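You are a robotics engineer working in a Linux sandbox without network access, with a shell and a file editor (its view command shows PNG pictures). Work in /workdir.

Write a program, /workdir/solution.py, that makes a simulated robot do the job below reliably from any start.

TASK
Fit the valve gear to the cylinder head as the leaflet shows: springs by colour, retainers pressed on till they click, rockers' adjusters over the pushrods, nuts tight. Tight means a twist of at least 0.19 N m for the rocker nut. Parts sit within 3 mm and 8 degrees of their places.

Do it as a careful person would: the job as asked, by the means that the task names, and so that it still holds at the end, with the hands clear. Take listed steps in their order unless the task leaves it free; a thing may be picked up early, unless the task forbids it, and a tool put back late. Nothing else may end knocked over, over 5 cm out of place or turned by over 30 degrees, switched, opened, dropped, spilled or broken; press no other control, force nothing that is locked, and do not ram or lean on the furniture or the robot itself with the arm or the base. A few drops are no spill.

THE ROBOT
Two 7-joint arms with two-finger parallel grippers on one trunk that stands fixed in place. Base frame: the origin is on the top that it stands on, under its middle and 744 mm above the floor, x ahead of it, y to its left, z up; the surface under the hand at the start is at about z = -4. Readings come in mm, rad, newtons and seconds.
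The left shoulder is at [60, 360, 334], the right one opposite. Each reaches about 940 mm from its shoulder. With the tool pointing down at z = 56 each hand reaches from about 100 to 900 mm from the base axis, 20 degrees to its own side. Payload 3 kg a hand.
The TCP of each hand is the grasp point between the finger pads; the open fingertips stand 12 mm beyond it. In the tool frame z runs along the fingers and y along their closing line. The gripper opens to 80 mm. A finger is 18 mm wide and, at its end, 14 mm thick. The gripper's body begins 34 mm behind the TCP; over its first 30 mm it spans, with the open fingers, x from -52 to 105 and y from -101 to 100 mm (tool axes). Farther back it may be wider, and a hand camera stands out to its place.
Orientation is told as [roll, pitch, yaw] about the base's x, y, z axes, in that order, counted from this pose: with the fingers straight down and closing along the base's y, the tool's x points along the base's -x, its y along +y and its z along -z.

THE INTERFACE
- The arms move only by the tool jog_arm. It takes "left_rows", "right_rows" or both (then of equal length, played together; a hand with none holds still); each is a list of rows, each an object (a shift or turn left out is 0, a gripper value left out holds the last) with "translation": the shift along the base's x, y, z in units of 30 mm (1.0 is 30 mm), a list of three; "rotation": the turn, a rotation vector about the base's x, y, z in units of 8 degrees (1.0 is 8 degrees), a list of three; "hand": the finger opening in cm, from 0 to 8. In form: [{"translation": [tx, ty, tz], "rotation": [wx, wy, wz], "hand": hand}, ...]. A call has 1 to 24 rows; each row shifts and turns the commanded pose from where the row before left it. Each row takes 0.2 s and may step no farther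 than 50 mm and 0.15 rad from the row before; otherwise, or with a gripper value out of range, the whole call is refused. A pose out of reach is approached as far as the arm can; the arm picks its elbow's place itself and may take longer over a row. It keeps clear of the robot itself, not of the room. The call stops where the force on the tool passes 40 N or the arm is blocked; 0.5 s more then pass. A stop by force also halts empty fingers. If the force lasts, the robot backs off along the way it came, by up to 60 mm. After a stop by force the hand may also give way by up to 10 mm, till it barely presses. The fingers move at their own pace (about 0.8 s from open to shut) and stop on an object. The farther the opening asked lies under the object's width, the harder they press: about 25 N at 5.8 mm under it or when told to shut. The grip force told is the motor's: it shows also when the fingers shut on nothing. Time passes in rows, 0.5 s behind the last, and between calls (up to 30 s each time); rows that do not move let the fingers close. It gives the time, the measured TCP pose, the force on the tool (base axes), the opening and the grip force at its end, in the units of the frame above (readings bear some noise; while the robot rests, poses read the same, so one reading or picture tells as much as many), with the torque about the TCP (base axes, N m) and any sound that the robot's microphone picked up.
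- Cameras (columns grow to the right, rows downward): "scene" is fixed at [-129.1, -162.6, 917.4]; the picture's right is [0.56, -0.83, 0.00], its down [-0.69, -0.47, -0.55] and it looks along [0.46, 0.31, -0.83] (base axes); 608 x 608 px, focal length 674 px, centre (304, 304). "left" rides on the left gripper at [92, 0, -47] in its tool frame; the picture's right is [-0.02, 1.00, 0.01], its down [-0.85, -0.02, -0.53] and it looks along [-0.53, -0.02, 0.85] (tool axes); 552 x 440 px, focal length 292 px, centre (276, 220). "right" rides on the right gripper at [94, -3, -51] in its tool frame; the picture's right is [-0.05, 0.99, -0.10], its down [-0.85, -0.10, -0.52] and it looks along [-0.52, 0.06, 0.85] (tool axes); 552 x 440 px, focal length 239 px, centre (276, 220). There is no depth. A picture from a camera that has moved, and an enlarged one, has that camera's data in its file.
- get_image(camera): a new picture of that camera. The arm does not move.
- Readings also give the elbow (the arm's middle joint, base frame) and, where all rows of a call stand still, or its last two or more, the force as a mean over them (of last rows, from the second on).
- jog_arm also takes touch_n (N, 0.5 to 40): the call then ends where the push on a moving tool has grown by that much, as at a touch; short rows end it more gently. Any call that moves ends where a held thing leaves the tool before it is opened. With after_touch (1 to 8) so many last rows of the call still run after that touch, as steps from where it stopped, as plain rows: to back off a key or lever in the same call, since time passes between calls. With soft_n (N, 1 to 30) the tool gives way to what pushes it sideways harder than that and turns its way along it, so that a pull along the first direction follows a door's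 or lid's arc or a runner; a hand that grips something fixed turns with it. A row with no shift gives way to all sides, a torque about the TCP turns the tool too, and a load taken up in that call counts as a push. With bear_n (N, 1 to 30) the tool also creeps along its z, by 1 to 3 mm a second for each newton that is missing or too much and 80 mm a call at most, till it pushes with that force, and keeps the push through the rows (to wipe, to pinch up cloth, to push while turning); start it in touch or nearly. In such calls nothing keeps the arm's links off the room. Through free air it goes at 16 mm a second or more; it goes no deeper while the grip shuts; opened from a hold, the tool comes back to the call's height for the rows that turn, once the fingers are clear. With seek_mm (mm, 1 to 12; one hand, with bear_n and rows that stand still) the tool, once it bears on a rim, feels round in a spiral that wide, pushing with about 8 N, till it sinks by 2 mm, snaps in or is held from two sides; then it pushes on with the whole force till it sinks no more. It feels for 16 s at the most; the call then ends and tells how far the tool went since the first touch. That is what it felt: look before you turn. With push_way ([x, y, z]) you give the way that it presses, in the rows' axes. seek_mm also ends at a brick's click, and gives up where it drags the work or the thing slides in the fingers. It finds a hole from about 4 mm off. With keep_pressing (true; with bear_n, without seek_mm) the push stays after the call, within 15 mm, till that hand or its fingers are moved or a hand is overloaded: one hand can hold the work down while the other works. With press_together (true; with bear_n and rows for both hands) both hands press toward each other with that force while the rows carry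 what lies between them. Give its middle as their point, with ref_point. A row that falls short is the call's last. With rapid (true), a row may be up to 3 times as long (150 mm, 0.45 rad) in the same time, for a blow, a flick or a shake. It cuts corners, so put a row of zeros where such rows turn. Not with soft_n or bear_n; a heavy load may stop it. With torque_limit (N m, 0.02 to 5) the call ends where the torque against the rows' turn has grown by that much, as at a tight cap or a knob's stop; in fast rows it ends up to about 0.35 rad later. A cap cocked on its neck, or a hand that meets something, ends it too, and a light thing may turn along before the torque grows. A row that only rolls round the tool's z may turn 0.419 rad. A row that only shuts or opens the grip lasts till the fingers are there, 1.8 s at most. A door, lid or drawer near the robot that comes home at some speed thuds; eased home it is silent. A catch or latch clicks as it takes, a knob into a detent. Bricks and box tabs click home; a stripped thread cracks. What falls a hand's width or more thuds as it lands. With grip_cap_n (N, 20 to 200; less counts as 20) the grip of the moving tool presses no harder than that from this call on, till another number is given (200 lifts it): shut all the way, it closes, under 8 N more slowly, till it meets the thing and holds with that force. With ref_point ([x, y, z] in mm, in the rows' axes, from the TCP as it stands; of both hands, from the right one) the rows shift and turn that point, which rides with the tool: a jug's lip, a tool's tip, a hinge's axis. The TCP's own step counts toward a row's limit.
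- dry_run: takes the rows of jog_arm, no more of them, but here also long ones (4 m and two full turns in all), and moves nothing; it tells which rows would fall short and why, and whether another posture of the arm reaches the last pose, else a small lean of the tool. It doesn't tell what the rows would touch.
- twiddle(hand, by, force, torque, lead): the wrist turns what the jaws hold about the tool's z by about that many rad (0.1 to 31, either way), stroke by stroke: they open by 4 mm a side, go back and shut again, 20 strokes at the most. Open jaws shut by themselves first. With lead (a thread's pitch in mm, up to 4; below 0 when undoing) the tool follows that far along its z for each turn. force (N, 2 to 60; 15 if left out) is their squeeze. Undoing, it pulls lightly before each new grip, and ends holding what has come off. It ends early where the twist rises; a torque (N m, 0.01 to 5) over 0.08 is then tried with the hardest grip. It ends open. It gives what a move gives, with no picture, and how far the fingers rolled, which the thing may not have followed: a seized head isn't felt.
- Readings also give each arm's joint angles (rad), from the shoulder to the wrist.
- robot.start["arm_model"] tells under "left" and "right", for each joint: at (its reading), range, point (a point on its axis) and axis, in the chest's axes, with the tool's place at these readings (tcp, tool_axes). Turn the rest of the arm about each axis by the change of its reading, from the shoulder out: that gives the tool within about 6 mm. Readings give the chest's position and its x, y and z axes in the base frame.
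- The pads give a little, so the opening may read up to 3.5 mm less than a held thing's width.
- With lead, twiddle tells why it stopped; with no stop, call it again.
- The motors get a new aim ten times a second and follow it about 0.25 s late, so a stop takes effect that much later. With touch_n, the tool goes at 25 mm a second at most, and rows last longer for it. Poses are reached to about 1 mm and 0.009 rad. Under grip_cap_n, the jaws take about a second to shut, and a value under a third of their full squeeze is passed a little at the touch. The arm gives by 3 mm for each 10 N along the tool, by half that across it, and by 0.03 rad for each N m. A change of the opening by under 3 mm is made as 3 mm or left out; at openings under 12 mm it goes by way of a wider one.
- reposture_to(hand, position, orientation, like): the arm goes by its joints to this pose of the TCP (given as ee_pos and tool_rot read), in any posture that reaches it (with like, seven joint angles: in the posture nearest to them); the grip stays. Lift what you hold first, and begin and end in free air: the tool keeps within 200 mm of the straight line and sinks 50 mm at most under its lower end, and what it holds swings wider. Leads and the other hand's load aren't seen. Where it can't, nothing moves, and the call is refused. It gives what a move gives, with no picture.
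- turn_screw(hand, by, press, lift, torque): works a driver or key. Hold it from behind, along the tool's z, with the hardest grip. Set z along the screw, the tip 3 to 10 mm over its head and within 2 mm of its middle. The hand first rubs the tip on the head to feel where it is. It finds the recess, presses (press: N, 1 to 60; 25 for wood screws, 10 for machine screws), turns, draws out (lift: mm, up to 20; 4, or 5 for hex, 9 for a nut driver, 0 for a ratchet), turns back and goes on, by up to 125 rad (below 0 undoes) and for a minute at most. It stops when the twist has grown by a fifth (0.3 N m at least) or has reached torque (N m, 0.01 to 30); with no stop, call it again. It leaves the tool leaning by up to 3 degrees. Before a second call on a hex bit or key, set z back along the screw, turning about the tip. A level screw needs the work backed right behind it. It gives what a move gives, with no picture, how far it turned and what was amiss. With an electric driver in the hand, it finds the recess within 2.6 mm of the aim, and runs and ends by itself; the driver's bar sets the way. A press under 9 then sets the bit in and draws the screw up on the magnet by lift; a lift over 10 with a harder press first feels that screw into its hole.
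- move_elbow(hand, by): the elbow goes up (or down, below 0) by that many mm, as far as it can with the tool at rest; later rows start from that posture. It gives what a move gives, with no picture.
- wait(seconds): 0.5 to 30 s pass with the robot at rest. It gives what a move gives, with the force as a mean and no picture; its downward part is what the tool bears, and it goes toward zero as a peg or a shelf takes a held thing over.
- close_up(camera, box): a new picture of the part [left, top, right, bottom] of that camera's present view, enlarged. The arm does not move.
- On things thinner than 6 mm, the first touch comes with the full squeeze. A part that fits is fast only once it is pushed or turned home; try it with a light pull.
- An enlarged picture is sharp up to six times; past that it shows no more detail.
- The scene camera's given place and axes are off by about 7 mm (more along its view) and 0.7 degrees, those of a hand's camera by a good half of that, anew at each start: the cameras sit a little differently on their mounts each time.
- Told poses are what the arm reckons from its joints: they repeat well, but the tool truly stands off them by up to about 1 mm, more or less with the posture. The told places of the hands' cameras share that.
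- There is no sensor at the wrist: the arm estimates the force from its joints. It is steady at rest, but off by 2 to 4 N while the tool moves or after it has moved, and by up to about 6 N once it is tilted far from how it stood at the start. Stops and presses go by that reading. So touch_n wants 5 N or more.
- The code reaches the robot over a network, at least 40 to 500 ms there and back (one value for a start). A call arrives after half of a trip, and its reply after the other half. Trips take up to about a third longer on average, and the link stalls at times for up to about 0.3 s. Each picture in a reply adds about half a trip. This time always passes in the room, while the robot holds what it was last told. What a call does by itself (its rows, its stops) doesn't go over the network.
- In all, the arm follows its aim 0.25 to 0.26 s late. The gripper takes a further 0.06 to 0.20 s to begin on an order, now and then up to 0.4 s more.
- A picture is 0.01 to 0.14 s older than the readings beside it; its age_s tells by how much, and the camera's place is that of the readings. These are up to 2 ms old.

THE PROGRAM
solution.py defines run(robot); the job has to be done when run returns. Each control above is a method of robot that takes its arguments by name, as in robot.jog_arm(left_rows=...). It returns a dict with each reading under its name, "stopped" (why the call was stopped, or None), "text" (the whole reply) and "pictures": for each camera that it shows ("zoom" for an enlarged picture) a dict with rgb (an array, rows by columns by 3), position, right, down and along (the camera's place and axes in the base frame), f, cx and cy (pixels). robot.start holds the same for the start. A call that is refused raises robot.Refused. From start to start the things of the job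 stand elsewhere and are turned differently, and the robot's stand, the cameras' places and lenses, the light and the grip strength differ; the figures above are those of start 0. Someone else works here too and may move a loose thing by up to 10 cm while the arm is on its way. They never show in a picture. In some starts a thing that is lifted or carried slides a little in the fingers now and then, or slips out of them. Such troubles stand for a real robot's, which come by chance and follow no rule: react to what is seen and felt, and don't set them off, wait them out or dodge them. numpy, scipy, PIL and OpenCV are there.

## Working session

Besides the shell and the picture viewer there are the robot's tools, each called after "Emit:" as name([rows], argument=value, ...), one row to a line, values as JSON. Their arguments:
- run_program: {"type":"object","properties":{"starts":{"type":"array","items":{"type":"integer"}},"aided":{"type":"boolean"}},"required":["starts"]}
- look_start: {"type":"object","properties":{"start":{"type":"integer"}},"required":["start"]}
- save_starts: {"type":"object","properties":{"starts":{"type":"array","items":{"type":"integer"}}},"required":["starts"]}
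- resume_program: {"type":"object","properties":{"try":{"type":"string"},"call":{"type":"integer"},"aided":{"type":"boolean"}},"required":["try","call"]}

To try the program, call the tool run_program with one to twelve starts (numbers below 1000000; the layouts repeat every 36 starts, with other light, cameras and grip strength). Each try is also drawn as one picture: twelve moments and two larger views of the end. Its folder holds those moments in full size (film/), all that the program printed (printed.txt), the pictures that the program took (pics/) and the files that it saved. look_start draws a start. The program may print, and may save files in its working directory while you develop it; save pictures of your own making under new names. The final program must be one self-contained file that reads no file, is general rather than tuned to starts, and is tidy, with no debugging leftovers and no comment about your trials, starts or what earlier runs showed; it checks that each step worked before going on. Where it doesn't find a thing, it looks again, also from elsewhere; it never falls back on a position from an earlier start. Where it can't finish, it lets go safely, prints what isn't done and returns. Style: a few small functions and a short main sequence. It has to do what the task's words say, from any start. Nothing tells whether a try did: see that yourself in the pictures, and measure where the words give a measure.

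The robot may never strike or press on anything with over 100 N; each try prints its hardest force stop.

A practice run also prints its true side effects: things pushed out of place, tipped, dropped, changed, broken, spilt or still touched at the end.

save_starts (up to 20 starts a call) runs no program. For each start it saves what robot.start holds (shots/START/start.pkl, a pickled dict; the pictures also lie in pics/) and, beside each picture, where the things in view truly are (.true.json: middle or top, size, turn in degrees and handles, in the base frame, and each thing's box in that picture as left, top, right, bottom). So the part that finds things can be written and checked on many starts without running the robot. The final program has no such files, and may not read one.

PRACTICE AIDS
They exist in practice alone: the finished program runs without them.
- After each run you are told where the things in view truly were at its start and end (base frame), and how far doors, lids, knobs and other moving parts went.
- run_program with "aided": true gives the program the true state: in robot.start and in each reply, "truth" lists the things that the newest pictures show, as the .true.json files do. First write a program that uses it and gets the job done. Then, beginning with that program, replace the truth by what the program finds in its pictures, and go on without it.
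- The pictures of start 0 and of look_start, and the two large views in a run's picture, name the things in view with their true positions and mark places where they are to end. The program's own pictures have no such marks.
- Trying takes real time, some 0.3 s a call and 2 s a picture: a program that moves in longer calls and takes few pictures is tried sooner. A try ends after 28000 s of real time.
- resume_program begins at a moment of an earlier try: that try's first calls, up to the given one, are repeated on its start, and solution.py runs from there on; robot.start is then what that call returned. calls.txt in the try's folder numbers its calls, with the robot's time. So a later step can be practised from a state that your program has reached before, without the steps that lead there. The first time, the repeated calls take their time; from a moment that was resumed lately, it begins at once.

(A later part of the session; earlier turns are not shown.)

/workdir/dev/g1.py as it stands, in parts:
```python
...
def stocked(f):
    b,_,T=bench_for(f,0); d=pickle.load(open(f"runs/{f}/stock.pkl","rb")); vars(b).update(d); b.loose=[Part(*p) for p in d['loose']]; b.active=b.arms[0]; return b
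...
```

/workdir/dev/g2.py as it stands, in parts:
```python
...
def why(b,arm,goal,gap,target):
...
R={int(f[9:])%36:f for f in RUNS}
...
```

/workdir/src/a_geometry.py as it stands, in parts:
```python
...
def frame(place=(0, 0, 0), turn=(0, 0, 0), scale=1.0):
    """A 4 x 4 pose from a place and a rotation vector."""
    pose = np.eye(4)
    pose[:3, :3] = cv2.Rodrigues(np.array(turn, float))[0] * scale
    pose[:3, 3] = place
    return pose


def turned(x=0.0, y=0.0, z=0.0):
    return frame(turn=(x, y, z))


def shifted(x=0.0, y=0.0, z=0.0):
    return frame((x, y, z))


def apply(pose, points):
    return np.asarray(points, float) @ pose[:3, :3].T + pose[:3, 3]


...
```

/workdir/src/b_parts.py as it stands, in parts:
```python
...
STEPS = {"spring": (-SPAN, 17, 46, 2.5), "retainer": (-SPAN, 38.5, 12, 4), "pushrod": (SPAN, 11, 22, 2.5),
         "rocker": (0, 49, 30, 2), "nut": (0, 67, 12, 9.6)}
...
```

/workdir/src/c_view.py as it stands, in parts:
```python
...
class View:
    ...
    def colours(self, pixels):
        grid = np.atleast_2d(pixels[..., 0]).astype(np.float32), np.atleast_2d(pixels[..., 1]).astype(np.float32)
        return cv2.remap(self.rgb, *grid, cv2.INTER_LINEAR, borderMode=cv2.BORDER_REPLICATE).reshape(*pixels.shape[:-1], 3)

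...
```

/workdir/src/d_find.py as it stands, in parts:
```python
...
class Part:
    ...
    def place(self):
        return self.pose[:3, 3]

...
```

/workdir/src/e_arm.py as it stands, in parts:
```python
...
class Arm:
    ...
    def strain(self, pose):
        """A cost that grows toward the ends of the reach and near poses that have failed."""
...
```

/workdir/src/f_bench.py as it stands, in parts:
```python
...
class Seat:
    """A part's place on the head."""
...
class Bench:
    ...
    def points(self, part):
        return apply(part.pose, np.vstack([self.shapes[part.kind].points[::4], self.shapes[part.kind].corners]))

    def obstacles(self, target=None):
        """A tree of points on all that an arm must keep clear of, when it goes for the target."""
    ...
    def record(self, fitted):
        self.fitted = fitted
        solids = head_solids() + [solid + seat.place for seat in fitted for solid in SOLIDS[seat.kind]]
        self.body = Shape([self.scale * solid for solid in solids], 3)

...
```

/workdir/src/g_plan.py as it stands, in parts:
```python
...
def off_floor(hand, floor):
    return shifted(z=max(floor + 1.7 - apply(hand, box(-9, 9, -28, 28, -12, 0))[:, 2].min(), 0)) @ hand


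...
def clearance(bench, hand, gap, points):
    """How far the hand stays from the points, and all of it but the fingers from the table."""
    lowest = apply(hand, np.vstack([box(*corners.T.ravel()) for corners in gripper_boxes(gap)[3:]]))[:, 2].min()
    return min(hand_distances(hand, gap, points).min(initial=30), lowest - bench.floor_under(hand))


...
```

```bash
cd /workdir; cat src/g_plan.py; cat dev/g1.py dev/g2.py
```

```text
# ---------------------------------------------------------------- planning

PITCHES = (-0.3, -0.15, 0, 0.15, 0.3, 0.45, 0.6, 0.7, 0.8, 0.86, 0.91, 0.95)
REGRIP = 10


class Grip:
    """A hand's pose at a part, and the part in the hand's frame as the shut fingers will hold it."""

    def __init__(self, bench, part, hand, cost):
        def breadth(pose, reach, depth=12):
            x, y, z = apply(pose, points[abs(points[:, 1]) < 13 * bench.scale]).T
            return 2 * abs(y[(abs(x) < reach) & (z > -depth)]).max(initial=0)

        points = bench.shapes[part.kind].points
        self.part, self.hand, self.cost = part, hand, cost + 1.5 * np.arccos(min(hand[2, 2], 1))
        self.held = part.at(inv(hand) @ frame(part.place) @ squared(part, hand[:3, 1]))
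        if not part.sided and self.held.pose[2, 2] < 0:
            self.held.pose = self.held.pose @ turned(y=np.pi)
        self.width, self.span = breadth(inv(hand) @ part.pose, 13.5), breadth(self.held.pose, 9)
        self.firm = self.span > 0.965 * breadth(self.held.pose, np.inf, np.inf)


def cheapest(options, surcharge):
    """The best of the (cost, ...) options, or an endless cost alone. The surcharge is reckoned only where it matters."""
    heap = [(cost, n, False, option) for n, (cost, *option) in enumerate(options)]
    heapq.heapify(heap)
    while heap and heap[0][0] < np.inf:
        cost, n, complete, option = heapq.heappop(heap)
        if complete:
            return cost, *option
        heapq.heappush(heap, (cost + surcharge(*option), n, True, option))
    return np.inf,


def chosen(plan):
    log('ranked', round(plan[0], 1))  # dev
    if plan[0] == np.inf:
        raise Trouble("no free way was found")
    return plan[1:]


def level_hand(closing):
    """The most upright hand that closes along this line."""
    pose, x = np.eye(4), unit(np.cross(closing, UP))
    pose[:3, :3] = np.c_[x, closing, np.cross(x, closing)]
    return pose


def squared(part, closing):
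    """The part's attitude once pads that close along this line have turned it to face them."""
    pose = frame(-part.place) @ part.pose
    if part.kind != "rocker":
        pose = pose @ turned(z=np.arctan2(-closing @ pose[:3, 0], closing @ pose[:3, 1]))
    face = max((sign * axis for axis in pose[:3, :3].T for sign in (1, -1)), key=closing.dot)
    return frame(turn=np.cross(face, closing) / np.sinc(np.arccos(min(face @ closing, 1)) / np.pi)) @ pose


def off_floor(hand, floor):
    return shifted(z=max(floor + 1.7 - apply(hand, box(-9, 9, -28, 28, -12, 0))[:, 2].min(), 0)) @ hand


def closing_lines(part):
    """The lines along which the fingers can close across a part, with their costs. A skew one turns the part."""
    axis = part.pose[:3, 1 if part.kind == "rocker" else 2]
    if abs(axis[2]) > 0.98:
        from_foot = np.arctan2(part.place[1] - np.copysign(354, part.place[1]), part.place[0] - 60)
        return [(turned(z=from_foot + angle)[:3, 1], 0) for angle in np.arange(24) * np.pi / 12]
    return [(apply(turned(z=angle + skew), unit(np.cross(axis, UP))), 25 * abs(skew)) for angle in (0, np.pi) for skew in (0, 0.35, -0.35)]


def side_grips(bench, part):
    """Grips across the part's axis: deep ones, shallow ones and ones that spare the mat's edge."""
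    floor, top = bench.points(part)[:, 2].min(), apply(part.pose, bench.shapes[part.kind].solids[0])[:, 2].max()
    for closing, cost in closing_lines(part):
        level, axis = level_hand(closing), squared(part, closing)[:3, 2]
        x, _, z = axis @ level[:3, :3]
        for pitch in {*PITCHES, np.clip(np.arctan(x / (z + 1e-9)), PITCHES[0], PITCHES[-1]).round(2)}:
            hand = level @ turned(y=pitch)
            pad = axis @ hand[:3, :3] * (1, 0, 1) * (HOLD[part.kind] * bench.scale + 6)
            if part.kind not in ("rocker", "nut") and pad[2] < 0:
                pad = -pad
            hand = off_floor(frame(part.place) @ hand @ frame(pad + 6 * UP), floor)
            yield Grip(bench, part, hand, cost)
            yield Grip(bench, part, off_floor(hand, top - 6.7), cost + 6 + 6 * abs(pitch))
            if part.lean > 0.2 and floor + 5 < bench.board < top - 6.7:
                yield Grip(bench, part, off_floor(hand, bench.board - 0.5), cost + 6)
                yield from (Grip(bench, part, frame(aside * level[:3, 0]) @ hand, cost + 4) for aside in (-4.5, 4.5))


def shoulder_grips(bench, part):
    """Grips along a rocker, on the strips of its boss that the arms leave free."""
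    own = apply(part.pose, bench.shapes["rocker"].points)
    face = apply(part.pose, bench.scale * np.mgrid[-9.75:10:0.5, 0:1, -8.5:9].reshape(3, -1).T)
    for sign, pitch, aside in itertools.product((1, -1), PITCHES, np.arange(-17.5, 18, 0.7)):
        hand = frame(part.place) @ level_hand(sign * part.pose[:3, 1]) @ turned(y=pitch) @ shifted(x=aside)
        x, y, z = apply(inv(hand), own).T
        depth = z[(abs(x) < 9.2) & (abs(y) > 13 * bench.scale)].max(initial=-6)
        hand = off_floor(hand @ shifted(z=10.8 + depth), own[:, 2].min())
        x, _, z = apply(inv(hand), face).T
        overlap = np.mean((abs(x) < 9) & (z > -11.3))
        if overlap > 0.06:
            yield Grip(bench, part, hand, 0.8 / overlap)


def grips(bench, part):
    across = [grip for grip in side_grips(bench, part) if grip.firm]
    return across + list(shoulder_grips(bench, part)) if part.kind == "rocker" else across


def is_ready(held):
    """Whether a part lies in the hand the way it can be fitted."""
    return held.lean < 0.2 and (held.kind != "rocker" or abs(held.pose[1, 0]) > 0.9)


def resting_pitch(held):
    """The pitch of the hand that brings the held part nearest to upright."""
    return np.clip(np.arctan2(-held.pose[0, 2], held.pose[2, 2]), *((-0.7, 1.28) if held.kind == "pushrod" else (-0.4, 0.95)))


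def release(bench, held, pitch):
    """The cost of letting a part go at this pitch, and the hand's pose from the spot. A quarter turn left costs two grips."""
    part = held.at(turned(y=pitch) @ held.pose)
    hand = shifted(-part.place[0], 0, -apply(part.pose, bench.shapes[held.kind].corners)[:, 2].min()) @ turned(y=pitch)
    fall, on_end = distance(hand, off_floor(hand, -1)), abs(part.pose[2, 1]) * (held.kind == "rocker")
    turns = np.searchsorted(RIGHTING[held.kind], part.lean)
    return 5 * part.lean + 2 * REGRIP * turns + 30 * on_end + 0.5 * fall ** 2, off_floor(hand, -1)


def route(bench, arm, goal, rise=30):
    """The poses by which a hand comes to a goal: in the lane, high above the goal and just above it."""
    hover = arm.pushed_out(shifted(z=bench.lane - goal[2, 3]) @ goal, 305)
    lane = arm.pushed_out(frame((min(hover[0, 3], 380), hover[1, 3], bench.lane), yaw_of(goal) * UP))
    return [arm.drawn_in(lane), hover, shifted(z=min(rise, bench.lane - goal[2, 3])) @ goal]


def gripper_boxes(gap):
    """The low and high corners of boxes round the gripper's half at +y: finger, body, plug, camera and wrist."""
    g = gap / 2
    return np.array([[(-9, g, -12), (9, g + 14, 35)], [(-10, g + 4, 6), (10, g + 20, 35)],
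                     [(-11, g + 4, 15), (11, g + 26, 35)], [(-21, -101, 34), (21, 101, 110)],
                     [(21, -17, 43), (52, 17, 110)], [(-108, -22, 33), (-21, 22, 110)],
                     [(-55, -39, 110), (55, 39, 290)], [(-39, -55, 110), (39, 55, 290)]])


def hand_distances(hand, gap, points):
    local = apply(inv(hand), points)
    local[:, 1] = abs(local[:, 1])
    local = local[(abs(local - (-30, 0, 130)) < (115, 130, 175)).all(1)]
    return np.min([norm(local - np.clip(local, low, high), axis=1) for low, high in gripper_boxes(gap)], axis=0)


def clearance(bench, hand, gap, points):
    """How far the hand stays from the points, and all of it but the fingers from the table."""
    lowest = apply(hand, np.vstack([box(*corners.T.ravel()) for corners in gripper_boxes(gap)[3:]]))[:, 2].min()
    return min(hand_distances(hand, gap, points).min(initial=30), lowest - bench.floor_under(hand))


def ranked_postures(bench, arm, goal, obstacles):
    """The (cost, posture) choices in which the arm can set out from the lane to the goal, the best first."""
    path, swings = route(bench, arm, goal) + [goal], np.array([0, 0.7, -0.7, 1.4, -1.4])
    steps, misses = [arm.postures(path[0], swings)], []
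    for pose in paced(path, 40):
        postures, miss = arm.chain.reach(steps[-1], pose)
        steps, misses = steps + [postures], misses + [miss]
    postures, other = np.vstack(steps), next(other for other in bench.arms if other is not arm)
    balls = arm.chain.balls(postures)
    spare = np.min([300 * np.minimum(postures - arm.chain.low, arm.chain.high - postures).min(1),
                    norm(balls[:, :3, None] - balls[:, None, 7:], axis=3).min((1, 2)) - 127,
                    norm(balls[:, 3:, None] - other.chain.balls(other.at_rest)[0], axis=3).min((1, 2)) - 148,
                    obstacles.query(balls[:, 3:9], distance_upper_bound=120)[0].min(1) - 58,
                    balls[..., 2].min(1) - bench.board - 60], 0).reshape(-1, len(swings)).min(0)
    costs = np.where((spare > 3) & (np.max(misses, 0) < 1), 25 / abs(spare) + 1.5 * abs(swings), np.inf)
    return [(costs[n], steps[0][n]) for n in np.argsort(costs)]


def crowding(bench, arm, goal, gap, obstacles):
    """A cost that grows as the arm, on its way to the goal, comes near other things or the ends of its joints."""
    room = clearance(bench, goal, gap, obstacles.data)
    if room > 1:
        lane, hover, near = route(bench, arm, goal)
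        passed = [blend(near, hover, share) for share in (0.2, 0.45, 0.7)] + [blend(hover, lane, n / 3) for n in range(4)]
        room = min(room, *(clearance(bench, pose, gap, obstacles.data) for pose in passed))
    if room <= 1:
        return np.inf
    return 15 / room + np.sqrt((hand_distances(goal, gap, bench.cloths) < 3).sum()) + ranked_postures(bench, arm, goal, obstacles)[0][0]


def free_stroke(bench, arm, hand):
    """How far the hand can turn clockwise from this pose."""
    def is_free(angle):
        return hand_distances(hand @ turned(z=-angle), 36, bench.leaflet).min(initial=30) > 8

    return max(itertools.takewhile(is_free, np.arange(0, arm.wrist(hand) + 2.4, 0.2)), default=0)


def fitting_hands(bench, arm, seat, held):
    """The (cost, arm, pose) options for a hand that has the held part in its seat."""
    for angle in [0] if seat.step == "rocker" else np.arange(24) * np.pi / 12:
        hand = bench.seated(seat).pose @ turned(z=angle) @ inv(held.pose)
        if seat.step == "nut":
            cost = 12 / (free_stroke(bench, arm, hand) + 0.01)
        else:
            cost = 1 + hand[:3, 0] @ bench.head[:3, :3] @ seat.place / 100 + hand[:3, 0] @ bench.head[:3, 1] * seat.place[1] / 60
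        yield max(cost, 0) + arm.strain(hand), arm, hand


def plan_drop(bench, options, gap):
    """The best of the (cost, arm, pose) options for a hand that brings a part."""
    obstacles = bench.obstacles()
    return cheapest(options, lambda arm, hand: crowding(bench, arm, hand, gap + 8, obstacles))


def rate_seat(bench, seat):
    """Notes how hard it is for each arm to fit the part, for each way round that it can hold a rocker."""
    for arm, angle in itertools.product(bench.arms, (np.pi / 2, -np.pi / 2) if seat.step == "rocker" else [0]):
        held = Part(seat.kind, frame(-(HOLD[seat.kind] * bench.scale + 12) * UP, -angle * UP))
        options = fitting_hands(bench, arm, seat, held) if arm.radius(bench.seated(seat).pose) > 308 else []
        seat.costs[arm, angle] = plan_drop(bench, options, np.ptp(bench.shapes[seat.kind].corners[:, 0]))[0]


def fitting_cost(arm, seat, held):
    angle = -np.copysign(np.pi / 2, held.pose[1, 0]) * (seat.step == "rocker")
    return seat.costs.get((arm, angle), np.inf) + 25 * held.lean if is_ready(held) else np.inf


def handover_cost(seat):
    return REGRIP + min(seat.costs.values(), default=0)


def pick_options(bench, seat, parts):
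    for part in parts:
        for grip in grips(bench, part):
            pitches = resting_pitch(grip.held), np.arcsin(-grip.hand[2, 0])
            indirect = handover_cost(seat) + min(release(bench, grip.held, pitch)[0] for pitch in pitches)
            for arm in bench.arms:
                cost = grip.cost + arm.strain(grip.hand) + (arm is not bench.active) + 10 * max(SURE - part.merit, 0)
                cost += min(fitting_cost(arm, seat, grip.held), indirect)
                yield from ((cost + 9 / margin, arm, grip.hand, grip.width + margin, grip) for margin in (6, 12))


def plan_pick(bench, seat, parts):
    """The cost, the arm, its pose, the opening and the grip with which to take one of the parts for this seat."""
    obstacles = {part: bench.obstacles(part) for part in parts if part.kind == seat.kind}
    return cheapest(pick_options(bench, seat, obstacles),
                    lambda arm, hand, gap, grip: crowding(bench, arm, hand, gap, obstacles[grip.part]))


def hemmed_in(bench, seats):
    """The loose parts that will be much harder to take once these seats are filled, each with a seat of its kind."""
    later = copy.copy(bench)
    later.record(bench.fitted + seats)
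    for part in bench.loose:
        seat = Seat(part.kind, 0)
        if seat.step != seats[0].step and distance(part.pose, bench.head) < 240:
            cost = plan_pick(later, seat, [part])[0]
            if cost > REGRIP + 8 and cost > plan_pick(bench, seat, [part])[0] + 8:
                yield seat, part


def free_spots(bench, seat):
    """Roomy places on the mat, with their costs."""
    spots = bench.bare[cKDTree(bench.bare).query_ball_point(bench.bare, 25, return_length=True) > 53]
    spots = spots[np.unique((spots / 25).round(), axis=0, return_index=True)[1]]
    room = cKDTree(np.vstack([bench.obstacles().data, bench.cloths])[:, :2]).query(spots[:, :2])[0]
    room -= norm(bench.shapes[seat.kind].corners[:, :2], axis=1).max()
    return [(120 / free + 3 * sum(norm(spot - used) < 50 for used in seat.rests), spot) for free, spot in zip(room, spots) if free > 5]


def onward_cost(bench, seat, spot, yaw):
    """How hard it is to bring a part that stands at this spot to its seat."""
    def strain(arm, angle):
        return arm.strain(frame(spot + 20 * UP, (yaw + angle if angle else arm.easy_yaw(spot)) * UP))

    return min((cost + 3 * strain(*way) + 2 * (way[0] is not bench.active) for way, cost in seat.costs.items()), default=0)


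def resting_hands(bench, arm, seat):
    """The (cost, arm, pose) options for a hand that stands the held part on the mat."""
    yaw = np.arctan2(-arm.held.pose[0, 1], arm.held.pose[1, 1])
    stands = [(cost + onward_cost(bench, seat, spot, yaw + angle) + arm.strain(frame(spot, angle * UP)), frame(spot, angle * UP))
              for cost, spot in free_spots(bench, seat) for angle in np.arange(12) * np.pi / 6]
    for pitch in {*PITCHES, resting_pitch(arm.held)}:
        risk, hand = release(bench, arm.held, pitch)
        for cost, stand in heapq.nsmallest(250, stands, key=lambda option: option[0]):
            yield cost + risk + arm.strain(stand @ hand), arm, stand @ hand


from t5 import *
import p4, multiprocessing as mp
p4.log=lambda *a:0
def rest(b,arm,seat):
    pl=plan_drop(b,resting_hands(b,arm,seat),arm.gap); g=chosen(pl)[1]; k=seat.kind
    q=Part(k,g@arm.held.pose); up=frame(q.place)@squared(q,UP); up=shifted(z=b.board-apply(up,b.shapes[k].corners)[:,2].min())@up
    b.loose.append(Part(k,up,.7)); seat.rests.append(q.place); return f'REST {q.place.round()} {q.lean:.2f} c {pl[0]:.1f}'
def take(b,seat,parts):
    pl=plan_pick(b,seat,parts); arm,goal,gap,grip=chosen(pl); p=grip.part; b.swaps+=arm is not b.active; b.active=arm; q=ranked_postures(b,arm,goal,b.obstacles(p))[0][1]
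    b.loose.remove(p); arm.held=grip.held; arm.reply=dict(arm.reply,**{arm.side+'_finger_gap':grip.width-1})
    return arm,pl[0]-min(seat.costs.values(),default=0),f'{seat} {arm.side[0]} {p.place.round()} lean {p.lean:.2f} tilt {np.arccos(min(1,goal[2,2])):.2f} q3 {q[2]:.1f} gap {gap:.0f} gc {grip.cost:.1f} held {grip.held.place.round(1)} {grip.held.lean:.2f} c {pl[0]:.1f}'
def sim(b,out):
    rests=b.swaps=0
    for step in STEPS:
      seats=[Seat(b.colours[st] if step=='spring' else step,st) for st in range(4)]
      for seat,part in list(hemmed_in(b,seats)):
        arm,c,s=take(b,seat,[part]); out.append(f'EARLY before {step}: {s} {rest(b,arm,seat)}')
      for seat in seats:
        rate_seat(b,seat); ok=False
        for it in range(6):
            t0=time.time()
            try:
                arm,c,s=take(b,seat,b.loose)
                if fitting_cost(arm,seat,arm.held)<handover_cost(seat):
                    pl=plan_drop(b,fitting_hands(b,arm,seat,arm.held),arm.gap)
                    if c>25 or pl[0]>14 or V: out.append(f'{s} FIT {pl[0]:.1f} t{time.time()-t0:.1f}')
                    if pl[0]<np.inf: ok=True; break
                r=rest(b,arm,seat); rests+=1
                if V or it>1 or c>38 or time.time()-t0>12: out.append(f'{s} {r} t{time.time()-t0:.1f}')
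            except Trouble as e: break
        if not ok: out.append(f'{seat} TROUBLE {np.array(list(seat.costs.values()))} {[np.r_[p.place.round(),p.lean] for p in b.loose if p.kind==seat.kind]} t{time.time()-t0:.1f}')
        b.record(b.fitted+[seat])
    return f'rests {rests} swaps {b.swaps}'
def stocked(f):
    b,_,T=bench_for(f,0); d=pickle.load(open(f"runs/{f}/stock.pkl","rb")); vars(b).update(d); b.loose=[Part(*p) for p in d['loose']]; b.active=b.arms[0]; return b
def one(f):
    out=[]; t0=time.time(); s=sim(stocked(f),out); return '\n   '.join([f'{f} L{int(f[9:])%36} {s} t{time.time()-t0:.0f}']+out)
V='-v' in sys.argv
if __name__=='__main__':
    A=[a for a in sys.argv[1:] if a!='-v']; R={int(f[9:])%36:f for f in RUNS if (not A or str(int(f[9:])%36) in A)}
    with mp.Pool(2) as P:
        for s in P.imap(one,[R[k] for k in sorted(R)]): print(s,flush=True)
# g2.py layout step station [x y] : why no way
from g1 import *
def clouds(b,target):
    d=dict(FEET=p4.FEET,leaflet=b.leaflet,rack=b.rack,wall=b.wall,head=apply(b.head,b.body.points))
    d.update({f'{p.kind}{p.place[:2].round()}':b.points(p) for p in b.loose if p is not target})
    if target and b.points(target)[:,2].min()<b.board-5: d['mat']=b.mat-1.5*UP
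    return d
def hand_distances(hand,gap,points):
    local=apply(inv(hand),points); local[:,1]=abs(local[:,1]); local=local[(abs(local-(-30,0,130))<(115,130,175)).all(1)]
    D=np.array([norm(local-np.clip(local,lo,hi),axis=1)+np.minimum(np.maximum(lo-local,local-hi).max(1),0) for lo,hi in gripper_boxes(gap)])
    return (D.min(),D.min(1).argmin()) if D.size else (30,-1)
def why(b,arm,goal,gap,target):
    lane,hover,near=route(b,arm,goal); C=clouds(b,target)
    poses=[goal]+[blend(near,hover,s) for s in (.2,.45,.7,1)]+[blend(hover,lane,.5),lane]
    r=min([(lambda d:(d[0],f'{k}/box{d[1]}',i))(hand_distances(p,gap,c)) for k,c in C.items() for i,p in enumerate(poses) if len(c)]+[(clearance(b,goal,gap,np.zeros((0,3))),'floor',0)])
    path,swings=[lane,hover,near,goal],np.array([0,.7,-.7,1.4,-1.4]); steps,misses=[arm.postures(path[0],swings)],[]
    for pose in paced(path,40):
        q,m=arm.chain.reach(steps[-1],pose); steps.append(q); misses.append(m)
    Q=np.vstack(steps); other=[o for o in b.arms if o is not arm][0]; B=arm.chain.balls(Q)
    S=np.array([300*np.minimum(Q-arm.chain.low,arm.chain.high-Q).min(1),norm(B[:,:3,None]-B[:,None,7:],axis=3).min((1,2))-127,norm(B[:,3:,None]-other.chain.balls(other.at_rest)[0],axis=3).min((1,2))-148,OB.query(B[:,3:9],distance_upper_bound=120)[0].min(1)-58,B[...,2].min(1)-b.board-60]).reshape(5,-1,5).min(1)
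    S=np.vstack([S,np.where(np.max(misses,0)<1,99,-99)]); k=S.min(0).argmax()
    return min(r[0]-1,(S.min(0)[k]-3)/3),f'{arm.side} z {goal[:3,2]} y {goal[:3,1]} gap {gap:.0f} room {r[0]:.1f} {r[1]} at {r[2]} | swing {swings[k]} {"joint self other obst floor miss".split()[S[:,k].argmin()]} {S[:,k].min():.0f}'
np.set_printoptions(precision=2,suppress=True,linewidth=200)
R={int(f[9:])%36:f for f in RUNS}
for spec in sys.argv[1:]:
    L,step,st,*xy=spec.split(','); b=stocked(R[int(L)]); st=int(st)-1
    done=list(itertools.takewhile(lambda s:s!=(step,st),itertools.product(STEPS,range(4))))
    mk=lambda s,n:Seat(b.colours[n] if s=='spring' else s,n)
    b.record([mk(*d) for d in done]); seat=mk(step,st)
    T=min(b.loose,key=lambda p:norm(p.place[:2]-np.float64(xy))) if xy else None
    b.loose=[p for p in b.loose if p is T or (p.kind.split()[-1] not in [d[0] for d in done] and p.kind!=seat.kind)]; OB=b.obstacles(T)
    print('==',spec,R[int(L)],'head',b.head[:3,3],round(yaw_of(b.head),2),'s',round(b.scale,2),'board',round(b.board),T and T.place,'seat',b.seated(seat).place,[round(a.radius(b.seated(seat).pose)) for a in b.arms])
    if T: O=[(a,h,g) for c,a,h,g,_ in pick_options(b,seat,[T]) if c<np.inf and g-_.width<7]
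    else: O=[(a,h,32) for arm in b.arms for c,a,h in fitting_hands(b,arm,seat,Part(seat.kind,shifted(z=-12-HOLD[seat.kind]))) if c<np.inf]
    print(len(O),'options',*[s for _,s in sorted((why(b,*o,T) for o in O),key=lambda w:-w[0])[:9]],sep='\n  ')
```

```bash
cd /workdir; cat src/f_bench.py
```

```text
# ---------------------------------------------------------------- the bench

LIKELY, SURE = 0.4, 0.62
# The nearest that the wall behind the bench can be, in the axes of the mat.
WALL = [(700 - 0.05 * abs(y), y, z) for y in range(-780, 790, 30) for z in range(0, 500, 30)]
# The room that the arms leave round their feet and round the camera's post between them.
FEET = np.vstack([lathe(60, y, (np.interp(z, (72, 100), (100, 80)), z), sides=60) for y in (-354, 354) for z in range(0, 280, 9)]
                 + [lathe(0, 0, (60, z)) for z in range(0, 150, 14)]
                 + [lathe(-0.16 * z, -0.2 * z, (43, 130 + z), sides=12) for z in range(0, 600, 25)])


class Seat:
    """A part's place on the head."""

    def __init__(self, kind, station):
        self.kind, self.step, self.station = kind, kind.split()[-1], station
        y, z, self.entry, self.slack = STEPS[self.step]
        self.place = np.array([STATIONS[station], y, z])
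        self.yaw, self.setbacks, self.costs, self.rests = None, 0, {}, []

    def __str__(self):
        return f"{self.kind} {self.station + 1}"


class Bench:
    """What is known of the head, the loose parts and the things that stand round them."""

    def __init__(self, robot):
        self.arms = [Arm(robot, "left"), Arm(robot, "right")]
        self.active, self.scale, self.head = None, 1.0, np.eye(4)
        self.body, self.shapes = Shape(head_solids(), 4), {}
        self.fitted, self.loose, self.mistaken, self.colours = [], [], [], []
        self.counted, self.shifts = 0, itertools.cycle((0, 50, -40))
        self.leaflet = self.cloths = self.rack = self.mat = self.bare = self.wall = np.zeros((0, 3))

    @property
    def board(self):
        return self.head[2, 3] - DECK * self.scale

    @property
    def lane(self):
        """The height at which a hand and its load pass over everything."""
        return self.head[2, 3] + 122 * self.scale + 28

    @property
    def lacks_part(self):
        return len(self.loose + self.fitted) < self.counted

    def use(self, arm):
        for other in self.arms:
            if other is not arm:
                other.park()
        self.active = arm
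        arm.relax()

    def corrected(self, arm, view):
        return view.but(pose=view.pose @ arm.mount, rgb=view.rgb * arm.gain, screens=view.screens + [(self.body, self.head)])

    def look(self, arm):
        return self.corrected(arm, arm.picture())

    def sweep(self, arm, shift):
        """Pictures from straight above the arm's half of the bench. The wrist keeps off a wall that may run askew."""
        self.use(arm)
        arm.open(0)
        views = []
        for n, y in enumerate(np.add((530, 380, 230, 80), shift)):
            for x in (335, min(455, 500 - 0.27 * y))[::(-1) ** n]:
                arm.travel(frame((x, arm.sign * y, 260 + shift / 2), (0, 0.55, 0)))
                views.append(arm.picture())
        return views

    def circle(self, arm, place):
        """Pictures of one place from all round."""
        self.use(arm)
        arm.open(80)
        above = arm.pushed_out(frame((*place[:2], 195)), 330)
        poses, views = [above @ turned(z=arm.easy_yaw(place) + arm.sign * wrist) for wrist in (2.25, 0.75, -0.75, -2.25)], []
        arm.travel(arm.drawn_in(poses[0]))
        arm.relax(0.5)
        for pose in poses:
            arm.travel(pose)
            views.append(arm.picture())
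        return views

    def find_head(self, views):
        """The head's likeliest pose, with its size, and the view that shows it."""
        bare = Shape(head_solids(), 4)
        found = [(*fit(bare, guess, [view], [5, 5, 0, 0, 0, 0.05], [6, 4, 3, 2]), view)
                 for view in views for guess in head_guesses(view)]
        pose, support, view = max(found, key=lambda f: f[1], default=(None, 0, None))
        log('find_head', support)  # dev
        if support < 0.5:
            raise Trouble("the cylinder head was not found")
        return pose, view

    def calibrate(self, arm, views, guess, eye):
        """Finds how the arm's camera sits and what it takes for grey. Gives the head's pose, with its size."""
        close = self.circle(arm, guess[:3, 3])
        pads = Shape([box(-9, 9, a * s, b * s, -9.8, 5.5) for s in (-1, 1) for a, b in ((40, 49), (49, 54))], 1)
        tries = []
        for start in (shifted(z=z) for z in (-7, 0, 7)):
            moved = [view.but(pose=view.pose @ start, screens=[]) for view in close]
            rough = start @ calibrate(pads, [view.hand for view in close], moved, [3, 3, 4] + [0] * 8, np.geomspace(20, 3, 8))[1]
            moved = [view.but(pose=view.pose @ rough) for view in views + close]
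            for grow in (0.96, 1, 1.04):
                poses = [eye @ frame(scale=grow) @ inv(eye) @ guess] * len(moved)
                support, mount, pose = calibrate(self.body, poses, moved, [2, 2, 3] + [0.007] * 3 + [5, 5, 8, 0.02, 0.03],
                                                 [16, 16, 12, 12, 8, 6, 4, 3, 2, 2, 2])
                tries.append((support, rough @ mount, pose))
        support, arm.mount, pose = max(tries, key=lambda t: t[0])
        log('calibrate', arm.side, np.array([t[0] for t in tries]), arm.mount[:3, 3], pose[:3, 3], norm(pose[:3, 0]))  # dev
        if support < 0.48:
            raise Trouble("the cylinder head could not be measured")
        deck = apply(pose, [(x, y, 0.5) for x in range(-104, 105, 13) for y in range(-40, 53, 13)])
        moved = [view.but(pose=view.pose @ arm.mount, screens=view.screens + [(self.body, pose)]) for view in views + close]
        greys = [view.colours(view.pixels(deck))[view.shows(deck)] for view in moved]
        arm.gain = np.float32(138 / np.mean([np.median(grey, 0) for grey in greys if len(grey) > 20], 0))
        return pose

    def measure(self):
        """Finds the head, calibrates both cameras on it and takes stock of the bench."""
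        shift = next(self.shifts)
        views = {arm: self.sweep(arm, shift) for arm in self.arms}
        guess, view = self.find_head(sum(views.values(), []))
        poses = [self.calibrate(arm, views[arm], guess, view.pose) for arm in self.arms[::-1]]
        self.scale = np.mean([norm(pose[:3, 0]) for pose in poses])
        self.head = frame(poses[-1][:3, 3], yaw_of(poses[-1]) * UP)
        self.shapes = part_shapes(self.scale)
        self.record([])
        self.take_stock([self.corrected(arm, view) for arm in self.arms for view in views[arm]])

    def survey(self):
        """Looks over the whole bench again, from other places than the last time."""
        arms, shift = sorted(self.arms, key=lambda arm: arm is not self.active), next(self.shifts)
        views = [(arm, view) for arm in arms for view in self.sweep(arm, shift)]
        near = sorted((self.corrected(*pair) for pair in views), key=lambda view: distance(view.pose, self.head))[:4]
        if not self.track_head(*near):
            raise Trouble("the cylinder head was not found")
        self.take_stock([self.corrected(*pair) for pair in views])

    def take_stock(self, views):
        self.find_mat(views)
        table = self.board - BOARD
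        self.leaflet = bulk(views, "paper", table, 290)
        self.cloths = np.vstack([bulk(views, kind, table, 115) for kind in ("red cloth", "blue cloth")])
        self.loose = []
        self.find_parts(views)
        self.counted = len(self.loose + self.fitted)
        racked = [part for part in self.loose if part.kind == "pushrod" and part.place[2] > self.board + 36 * self.scale]
        self.rack = np.vstack([self.rack] + [drum(*rod.place[:2], 26, self.board, self.board + 21 * self.scale) for rod in racked])
        if not self.fitted:
            self.colours = [max(("red spring", "blue spring"), key=lambda kind: colour_share(kind, label, views))
                            for label in (self.on_head(box(x - 8.5, x + 8.5, -54, -49, 0.5, 0.6)) for x in STATIONS)]
        log('stock', self.colours, *[f'\n   {p.kind} {p.place} lean {p.lean:.2f} merit {p.merit:.2f}' for p in self.loose])  # dev

    def find_mat(self, views):
        """Notes points all over the mat, those of them that lie bare, and the wall that runs along it."""
        grid = np.array(list(itertools.product(range(100, 600, 6), range(-630, 630, 6), [self.board])))
        green = sum((likeness(view.colours(view.pixels(grid)), "mat") > 0.4) & view.shows(grid) for view in views)
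        if (green > 1).sum() < 1000:
            raise Trouble("the mat was not found")
        self.bare = grid[green > 1]
        middle, size, angle = cv2.minAreaRect(np.float32(self.bare[:, :2]))
        sides = [np.linspace(-length / 2, length / 2, int(length / 5) + 2) for length in size]
        self.mat = apply(frame((*middle, self.board), np.radians(angle) * UP), list(itertools.product(*sides, [0])))
        self.wall = apply(turned(z=np.radians((angle + 45) % 90 - 45)), WALL)

    def find_parts(self, views):
        """Adds the missing parts to the loose ones: first those that are sure, then the best of the doubtful ones."""
        doubtful = []
        for kind in ("red spring", "blue spring", "nut", "rocker", "retainer", "pushrod"):
            for part in self.candidates(kind, views):
                if part.merit > SURE:
                    self.admit(part)
                else:
                    doubtful.append(part)
        for part in sorted(doubtful, key=lambda part: -part.merit):
            self.admit(part)

    def candidates(self, kind, views):
        """Likely parts of one kind, for as long as any are missing."""
        guesses = [(*guess, view.pose[:3, 3]) for view in views if self.is_missing(kind)
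                   for guess in part_guesses(view, kind, self.shapes[kind], self.board)]
        tried = []
        for cover, pose, eye in sorted(guesses, key=lambda guess: -guess[0]):
            if not self.is_missing(kind) or len(tried) > 120:
                break
            if self.is_vacant(pose) and sum(distance(pose, other) < 12 for other in tried) < 3:
                tried.append(pose)
                lower = frame((pose[:3, 3] - eye) * BOARD / (eye[2] - pose[2, 3])) @ pose
                part = max((fit_part(kind, self.shapes, start, views) for start in (pose, lower)), key=lambda p: p.merit)
                if part.merit > (0.2 if cover > 0.5 else 0.27):
                    part = settle(part, self.shapes, part.views)
                if part.merit > LIKELY and self.is_resting(part):
                    yield part

    def admit(self, part):
        if self.is_missing(part.kind) and self.is_vacant(part.pose):
            self.ground(part)
            self.loose.append(part)
            log('found', part.kind, part.place, round(part.merit, 2))  # dev

    def is_missing(self, kind):
        return sum(known.kind == kind for known in self.fitted + self.loose) < (2 if "spring" in kind else 4)

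    def is_vacant(self, pose):
        place = pose[:3, 3]
        taken = [norm(self.points(part) - place, axis=1).min() < 11 for part in self.loose + self.mistaken]
        in_head = (abs(apply(inv(self.head), place)[:2] / self.scale - (0, 3)) < (126, 65)).all()
        return in_work_area(place) and not (any(taken) or in_head or (norm(self.leaflet[:, :2] - place[:2], axis=1) < 8).any())

    def is_resting(self, part):
        return -BOARD - 10 < apply(part.pose, self.shapes[part.kind].corners)[:, 2].min() - self.board < 10

    def ground(self, part):
        """Slides a part along the line of sight till it neither floats nor sinks into the mat or the table."""
        from_mat = norm(self.mat[:, :2] - part.place[:2], axis=1)
        reach = np.ptp(self.points(part)[:, :2], axis=0).max() / 2 + 8
        high = self.board - BOARD * (from_mat.min() > reach) + 7 * (part.kind == "pushrod")
        low = self.board - BOARD * (norm(self.mat[from_mat < reach + from_mat.min()].mean(0)[:2] - part.place[:2]) > 2)
        bottom, ray = self.points(part)[:, 2].min(), part.views[0].pose[:3, 3] - part.place
        part.pose = frame((np.clip(bottom, low - 1, high + 1) - bottom) * ray / ray[2]) @ part.pose

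    def points(self, part):
        return apply(part.pose, np.vstack([self.shapes[part.kind].points[::4], self.shapes[part.kind].corners]))

    def obstacles(self, target=None):
        """A tree of points on all that an arm must keep clear of, when it goes for the target."""
        clouds = [FEET, self.leaflet, self.rack, self.wall, apply(self.head, self.body.points)]
        clouds += [self.points(part) for part in self.loose if part is not target]
        if target and self.points(target)[:, 2].min() < self.board - 5:
            clouds.append(self.mat[norm(self.mat - target.place, axis=1) < 180] - 1.5 * UP)
        points = np.vstack(clouds)
        return cKDTree(points[np.unique((points / 3).round(), axis=0, return_index=True)[1]])

    def floor_under(self, hand):
        return self.board - BOARD * (hand[2, 3] < self.board + 11)

    def on_head(self, points):
        return apply(self.head, self.scale * np.asarray(points))

    def seated(self, seat):
        return Part(seat.kind, self.head @ frame(self.scale * seat.place))

    def is_home(self, seat, pose):
        miss = pose[:3, 3] - self.seated(seat).place
        return norm(miss[:2]) < 2.8 and miss[2] < seat.slack * self.scale and Part(seat.kind, pose).lean < 0.2

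    def record(self, fitted):
        self.fitted = fitted
        solids = head_solids() + [solid + seat.place for seat in fitted for solid in SOLIDS[seat.kind]]
        self.body = Shape([self.scale * solid for solid in solids], 3)

    def track_head(self, *views):
        """Updates the head's pose, also if it has been moved. Tells whether the views show it."""
        def fitted(guess):
            return fit(self.body, guess, views, [2, 2, 1, 0, 0, 0.01], [8, 6, 4, 3, 2, 2])

        views = [view.but(screens=[screen for screen in view.screens if screen[0] is not self.body]) for view in views]
        pose, support = fitted(self.head)
        if support < 0.52:
            guesses = [frame(guess[:3, 3], yaw_of(guess) * UP) for view in views for guess in head_guesses(view, self.head[2, 3])]
            guesses += [shifted(x, y) @ self.head for x in (-7, 0, 7) for y in (-7, 0, 7)]
            pose, support = fitted(max(map(fitted, guesses), key=lambda f: f[1])[0])
        log('head', pose[:3, 3], round(yaw_of(pose), 4), round(support, 2))  # dev
        if support > 0.35:
            self.head = pose
        return support > 0.35
```

```bash
cd /workdir; export OMP_NUM_THREADS=1 OPENBLAS_NUM_THREADS=1; cat dev/t5.py | head -40; cat dev/g3.py; time python3 dev/g1.py 10 11 2>&1 | cut -c1-260; python3 dev/g2.py 11,retainer,1,209,272 2>&1 | cut -c1-220
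```

```text
from p4 import *
from scipy.stats import theilslopes
RUNS=[f.split('/')[-2] for f in sorted(glob.glob('/workdir/runs/0[23]*/cal.pkl')) if f.split('/')[-2][:3] in('025','027','028','029','030')]
def all_truth(f):
    T=[];k=0
    for n,name,kw,o in records(f):
        k+=name=='get_image'
        if k>24: break
        for t in o.get('truth') or []:
            if not any(t['name']==u['name'] and norm(np.subtract(t['centre'],u['centre']))<8 for u in T): T.append(t)
    return T
def compare(L,T):
    used=[];out=[]
    for t in T:
        if t['name'] in NAMES:
            m=[p for p in L if p.kind==NAMES[t['name']] and norm((p.place-t['centre'])[:2])<6]; used+=m
            tilt=t['tilt'] if NAMES[t['name']] in('rocker','nut') else min(t['tilt'],180-t['tilt'])
            if not m or abs(np.degrees(m[0].lean)-tilt)>14: out.append(f"BAD {NAMES[t['name']]} {t['centre']} {t['tilt']} {[(round(np.degrees(p.lean)),round(float(p.merit),2)) for p in m]}")
    for p in L:
        if p not in used and (sum(NAMES.get(t['name'])==p.kind for t in T)>=(2 if 'spring' in p.kind else 4) or p.lean>.1 or p.merit<.5): out.append(f'EXTRA {p.kind} {p.place.round()} {p.lean:.2f} {p.merit:.2f}')
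    return out
if __name__=='__main__':
  for f in RUNS:
    d=pickle.load(open(f'runs/{f}/cal.pkl','rb')); L=[Part(*p) for p in d['loose']]; P=d['leaflet']
    ys=np.unique(P[:,1]); xs=[P[P[:,1]==y,0].min() for y in ys]; m,c=theilslopes(xs,ys,method='joint')[:2]
    print(f[:3],f[9:],len(L),''.join(c[0] for c in d['colours']),f'yaw {-np.degrees(np.arctan(m)):.0f} foot {c*np.cos(np.arctan(m)):.0f} y {ys[0]:.0f}..{ys[-1]:.0f}',*compare(L,all_truth(f)))
# g3.py L,step,station,x,y : best plans
from g1 import *
np.set_printoptions(precision=2,suppress=True,linewidth=200)
R={int(f[9:])%36:f for f in RUNS}
for spec in sys.argv[1:]:
    L,step,st,*xy=spec.split(','); b=stocked(R[int(L)]); st=int(st)-1
    done=list(itertools.takewhile(lambda s:s!=(step,st),itertools.product(STEPS,range(4))))
    mk=lambda s,n:Seat(b.colours[n] if s=='spring' else s,n)
    b.record([mk(*d) for d in done]); seat=mk(step,st)
    T=min(b.loose,key=lambda p:norm(p.place[:2]-np.float64(xy)))
    b.loose=[p for p in b.loose if p is T or (p.kind.split()[-1] not in [d[0] for d in done] and p.kind!=seat.kind)]; OB=b.obstacles(T)
    rate_seat(b,seat); print('==',spec,T.place)
    for i in range(4):
        t0=time.time(); pl=plan_pick(b,seat,[T])
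        if pl[0]==np.inf: print('none',round(time.time()-t0,1)); break
        c,arm,h,gap,g=pl; bp=ranked_postures(b,arm,h,OB)[0]
        print(f'{c:.1f} {arm.side} z {h[:3,2]} y {h[:3,1]} gap {gap:.0f} room {clearance(b,h,gap,OB.data):.1f} post {bp[0]:.1f} swing {bp[1][2]:.1f} t{time.time()-t0:.1f}'); arm.failures.append((h,38))
028_start46 L10 rests 9 swaps 15 t162
   rocker 4 r [150.  -4.   9.] lean 1.53 tilt 0.23 q3 0.0 gap 39 gc 6.6 held [ -1.4  -0.  -18.7] 1.38 c 53.9 REST [ 388. -210.   22.] 0.98 c 37.4 t6.2
   nut 4 r [ 228. -306.   10.] lean 1.56 tilt 0.70 q3 0.0 gap 43 gc 9.8 held [ 4.2  0.  -2.5] 2.26 c 59.2 REST [ 388. -210.   21.] 1.56 c 38.2 t11.7
028_start47 L11 rests 4 swaps 10 t142
   retainer 4 TROUBLE [4.39 3.84] [array([209., 272.,  15.,   0.])] t2.1
== 11,retainer,1,209,272 028_start47 head [260.71 109.53  60.11] -1.57 s 1.07 board 11 [208.82 272.09  15.31] seat [226.52 192.85 101.24] [236, 577]
672
  options
  right z [0. 0. 1.] y [-0.48 -0.88  0.  ] gap 32 room -0.7 head/box2 at 0 | swing 0.7 other 25
  right z [0. 0. 1.] y [-0.48 -0.88  0.  ] gap 32 room -2.5 head/box5 at 0 | swing 0.7 other 25
  left z [ 0.21 -0.2   0.96] y [0.69 0.72 0.  ] gap 32 room -3.8 head/box4 at 0 | swing 1.4 joint -10
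  left z [ 0.15 -0.25  0.96] y [0.86 0.52 0.  ] gap 32 room -3.6 head/box3 at 0 | swing 1.4 joint -14
  left z [ 0.15 -0.25  0.96] y [0.86 0.52 0.  ] gap 32 room -4.8 head/box3 at 0 | swing 1.4 joint -13
  right z [-0.13  0.07  0.99] y [-0.48 -0.88  0.  ] gap 32 room -5.3 FEET/box6 at 0 | swing 0.7 other -13
  right z [-0.13  0.07  0.99] y [-0.48 -0.88  0.  ] gap 32 room -5.7 FEET/box6 at 0 | swing 0.7 other -13
  right z [0. 0. 1.] y [-0.24 -0.97  0.  ] gap 32 room -5.7 head/box2 at 0 | swing 0.7 other 25
  left z [ 0.26 -0.14  0.96] y [0.48 0.88 0.  ] gap 32 room -6.1 head/box3 at 0 | swing 1.4 joint -8
real	2m42.612s
user	5m1.715s
sys	0m0.443s
```

```bash
cd /workdir; export OMP_NUM_THREADS=1 OPENBLAS_NUM_THREADS=1; cat src/b_parts.py; cat > dev/g4.py <<'E'
# finer search for a hemmed in part
import sys; SPEC=sys.argv[1:]; sys.argv=sys.argv[:1]
from g2 import *
import g2
for spec in SPEC:
    L,step,st,*xy=spec.split(','); b=stocked(R[int(L)]); st=int(st)-1
    done=list(itertools.takewhile(lambda s:s!=(step,st),itertools.product(STEPS,range(4))))
    mk=lambda s,n:Seat(b.colours[n] if s=='spring' else s,n)
    b.record([]); seat=mk(step,st)
    T=min(b.loose,key=lambda p:norm(p.place[:2]-np.float64(xy)))
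    b.loose=[p for p in b.loose if p is T or (p.kind.split()[-1] not in [d[0] for d in done] and p.kind!=seat.kind)]; g2.OB=OB=b.obstacles(T)
    print('local',apply(inv(b.head),T.place)/b.scale)
    res=[]
    top=b.points(T)[:,2].max()
    for a in np.radians(np.arange(0,360,2.5)):
      for p in np.arange(-.3,.9,.05):
        for r in (0,):
          h=off_floor(frame(T.place)@turned(z=a)@turned(y=p)@turned(x=r)@shifted(z=6),top-6.7)
          res.append((clearance(b,h,31,OB.data[norm(OB.data[:,:2]-T.place[:2],axis=1)<260]),a,p,r,h))
    res.sort(key=lambda r:-r[0])
    for c,a,p,r,h in res[:10]:
        print(round(c,1),round(np.degrees(a)),round(p,2),r,[why(b,arm,h,31,T)[1].split('gap')[1] for arm in b.arms if arm.strain(h)<np.inf])
E
time python3 dev/g4.py 11,retainer,1,209,272
```

```text
# ---------------------------------------------------------------- the parts, in nominal mm
# The head's origin is the middle of its deck: x along the studs, y toward the pushrods.
# A part's origin is its middle, z up as it is fitted; a rocker's adjuster lies at +y.

STATIONS = (-78, -26, 26, 78)
SPAN = 32
LABEL_Y = -51.6
DECK = 46
BOARD = 11.5
TIGHT = 0.21


def head_solids():
    solids = [box(-115.5, 115.5, -57.7, 57.7, -DECK, 0), box(-122.8, 122.8, -52, 64.8, -5.8, -3.3)]
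    for x in STATIONS:
        solids += [box(x - 13.5, x + 13.5, -11.8, 11.8, 0, 40), drum(x, 0, 4, 40, 69),
                   box(x - 13.5, x - 10.6, -11.8, 11.8, 40, 43.2), box(x + 10.6, x + 13.5, -11.8, 11.8, 40, 43.2),
                   drum(x, -SPAN, 3.5, 5, 45), lathe(x, -SPAN, (7.6, 0), (7.6, 8.4), (5.8, 11.3)),
                   drum(x, SPAN, 6.5, -0.1, 0.02), box(x - 10.8, x + 10.8, -56.1, -47.2, -0.1, 0.1)]
    return solids


def rocker_solids():
    solids = [box(-10, 10, -12, 12, -9, 9), drum(0, 0, 4.5, -9.02, 9.02),
              lathe(0, -SPAN, (5.4, -2.6), (6.9, -0.6), (6.9, 4.3), (5.4, 6.3)),
              lathe(0, SPAN, (5.1, -2.3), (6.1, -0.8), (6.1, 5.6), (5.1, 7.1)),
              drum(0, SPAN, 5.9, 7.1, 11.1, sides=6), drum(0, SPAN, 2.9, 11.1, 14.3, sides=10)]
    return solids + [np.vstack([box(-5.7, 5.7, 11.9 * s, 12 * s, -4, 7.5), box(-4.3, 4.3, 29 * s, 29.1 * s, -0.7, 5.6)])
                     for s in (-1, 1)]


SPRING = [drum(0, 0, 11.75, -16.9, 16.9), drum(0, 0, 8.2, -16.92, 16.92)]
SOLIDS = {
    "red spring": SPRING,
    "blue spring": SPRING,
    "retainer": [lathe(0, 0, (11.72, -4.5), (12.25, -4), (12.25, 4), (11.72, 4.5)), drum(0, 0, 5.07, -4.52, 4.52)],
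    "pushrod": [lathe(0, 0, (5, -33), (6, -32), (6, 32), (5, 33))],
    "rocker": rocker_solids(),
    "nut": [drum(0, 0, 12.5, -3, 9), drum(0, 0, 8, -9, -3), drum(0, 0, 5, -9.02, 9.02)],
}
# A standing pushrod's sides mirror what is round them, so it is known by its top.
ROD_TOP = lathe(0, 0, (6, 24), (6, 32), (5, 33))
# Per step: the seat's y and z on the head, how far above it the part comes free, and how far it may rest when let go.
STEPS = {"spring": (-SPAN, 17, 46, 2.5), "retainer": (-SPAN, 38.5, 12, 4), "pushrod": (SPAN, 11, 22, 2.5),
         "rocker": (0, 49, 30, 2), "nut": (0, 67, 12, 9.6)}
# How far above an upright part's middle the fingertips hold it.
HOLD = {"red spring": 6, "blue spring": 6, "retainer": -2.5, "pushrod": 18, "rocker": -3, "nut": -0.5}
# The leans up to which a part that is let go comes to stand, and to rest on its side.
RIGHTING = {"red spring": [0.42], "blue spring": [0.42], "retainer": [0.8, 1.86], "pushrod": [0.06],
            "rocker": [0.65, 2.22], "nut": [0.45, 2.02]}
# Mean and spread of log red/green, log green/blue and log brightness, against the grey of the deck.
TINTS = {
    "red spring": ((0.72, 0.06, -0.4), (0.2, 0.14, 0.6)),
    "blue spring": ((-0.38, -0.5, -0.4), (0.14, 0.15, 0.6)),
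    "retainer": ((-0.04, -0.1, -0.5), (0.05, 0.08, 0.5)),
    "pushrod": ((0.02, 0.06, -0.1), (0.05, 0.08, 0.4)),
    "rocker": ((0.01, 0.04, -0.22), (0.05, 0.08, 0.52)),
    "nut": ((0.17, 0.72, -0.1), (0.1, 0.22, 0.6)),
    "glare": ((-0.03, 0.08, 0.36), (0.05, 0.2, 0.17)),
    "unchanged": ((0, 0, 0), (0.04, 0.07, 0.15)),
    "paper": ((0.0, 0.02, 0.3), (0.06, 0.09, 0.3)),
    "red cloth": ((0.65, 0.12, -0.3), (0.16, 0.1, 0.7)),
    "blue cloth": ((-0.24, -0.33, -0.6), (0.09, 0.11, 0.7)),
    "mat": ((-0.19, 0.1, -0.25), (0.05, 0.07, 0.5)),
}


def part_shapes(scale):
    shapes = {kind: Shape([scale * solid for solid in solids], 1.5) for kind, solids in SOLIDS.items()}
    return shapes | {"rod top": Shape([scale * ROD_TOP], 1.0, floor=24.2 * scale)}


local [-152.17  -48.56  -41.93]
3.7 285 0.15 0 []
3.4 288 0.15 0 []
2.1 282 0.15 0 []
2.1 282 0.2 0 []
1.9 150 0.1 0 [' 31 room 1.9 head/box5 at 0 | swing 0.7 other 0']
1.7 285 0.2 0 []
1.5 288 0.2 0 []
1.3 290 0.2 0 []
1.3 150 0.05 0 [' 31 room 1.3 head/box2 at 0 | swing 0.7 other 13']
1.1 292 0.2 0 []
real	0m4.838s
user	0m4.731s
sys	0m0.068s
```

```bash
cd /workdir; ls runs/028_start47 runs/028_start47/pics | head -30
```

```text
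runs/028_start47:
cal.pkl
calls.txt
film
film.png
leaflet.png
log.txt
pics
printed.txt
replies.pkl
solution.py
state_spring1.pkl
stock.pkl

runs/028_start47/pics:
000_left.json
000_left.png
000_right.json
000_right.png
000_scene.json
000_scene.png
009_left.json
009_left.png
011_left.json
011_left.png
013_left.json
013_left.png
016_left.json
016_left.png
018_left.json
```

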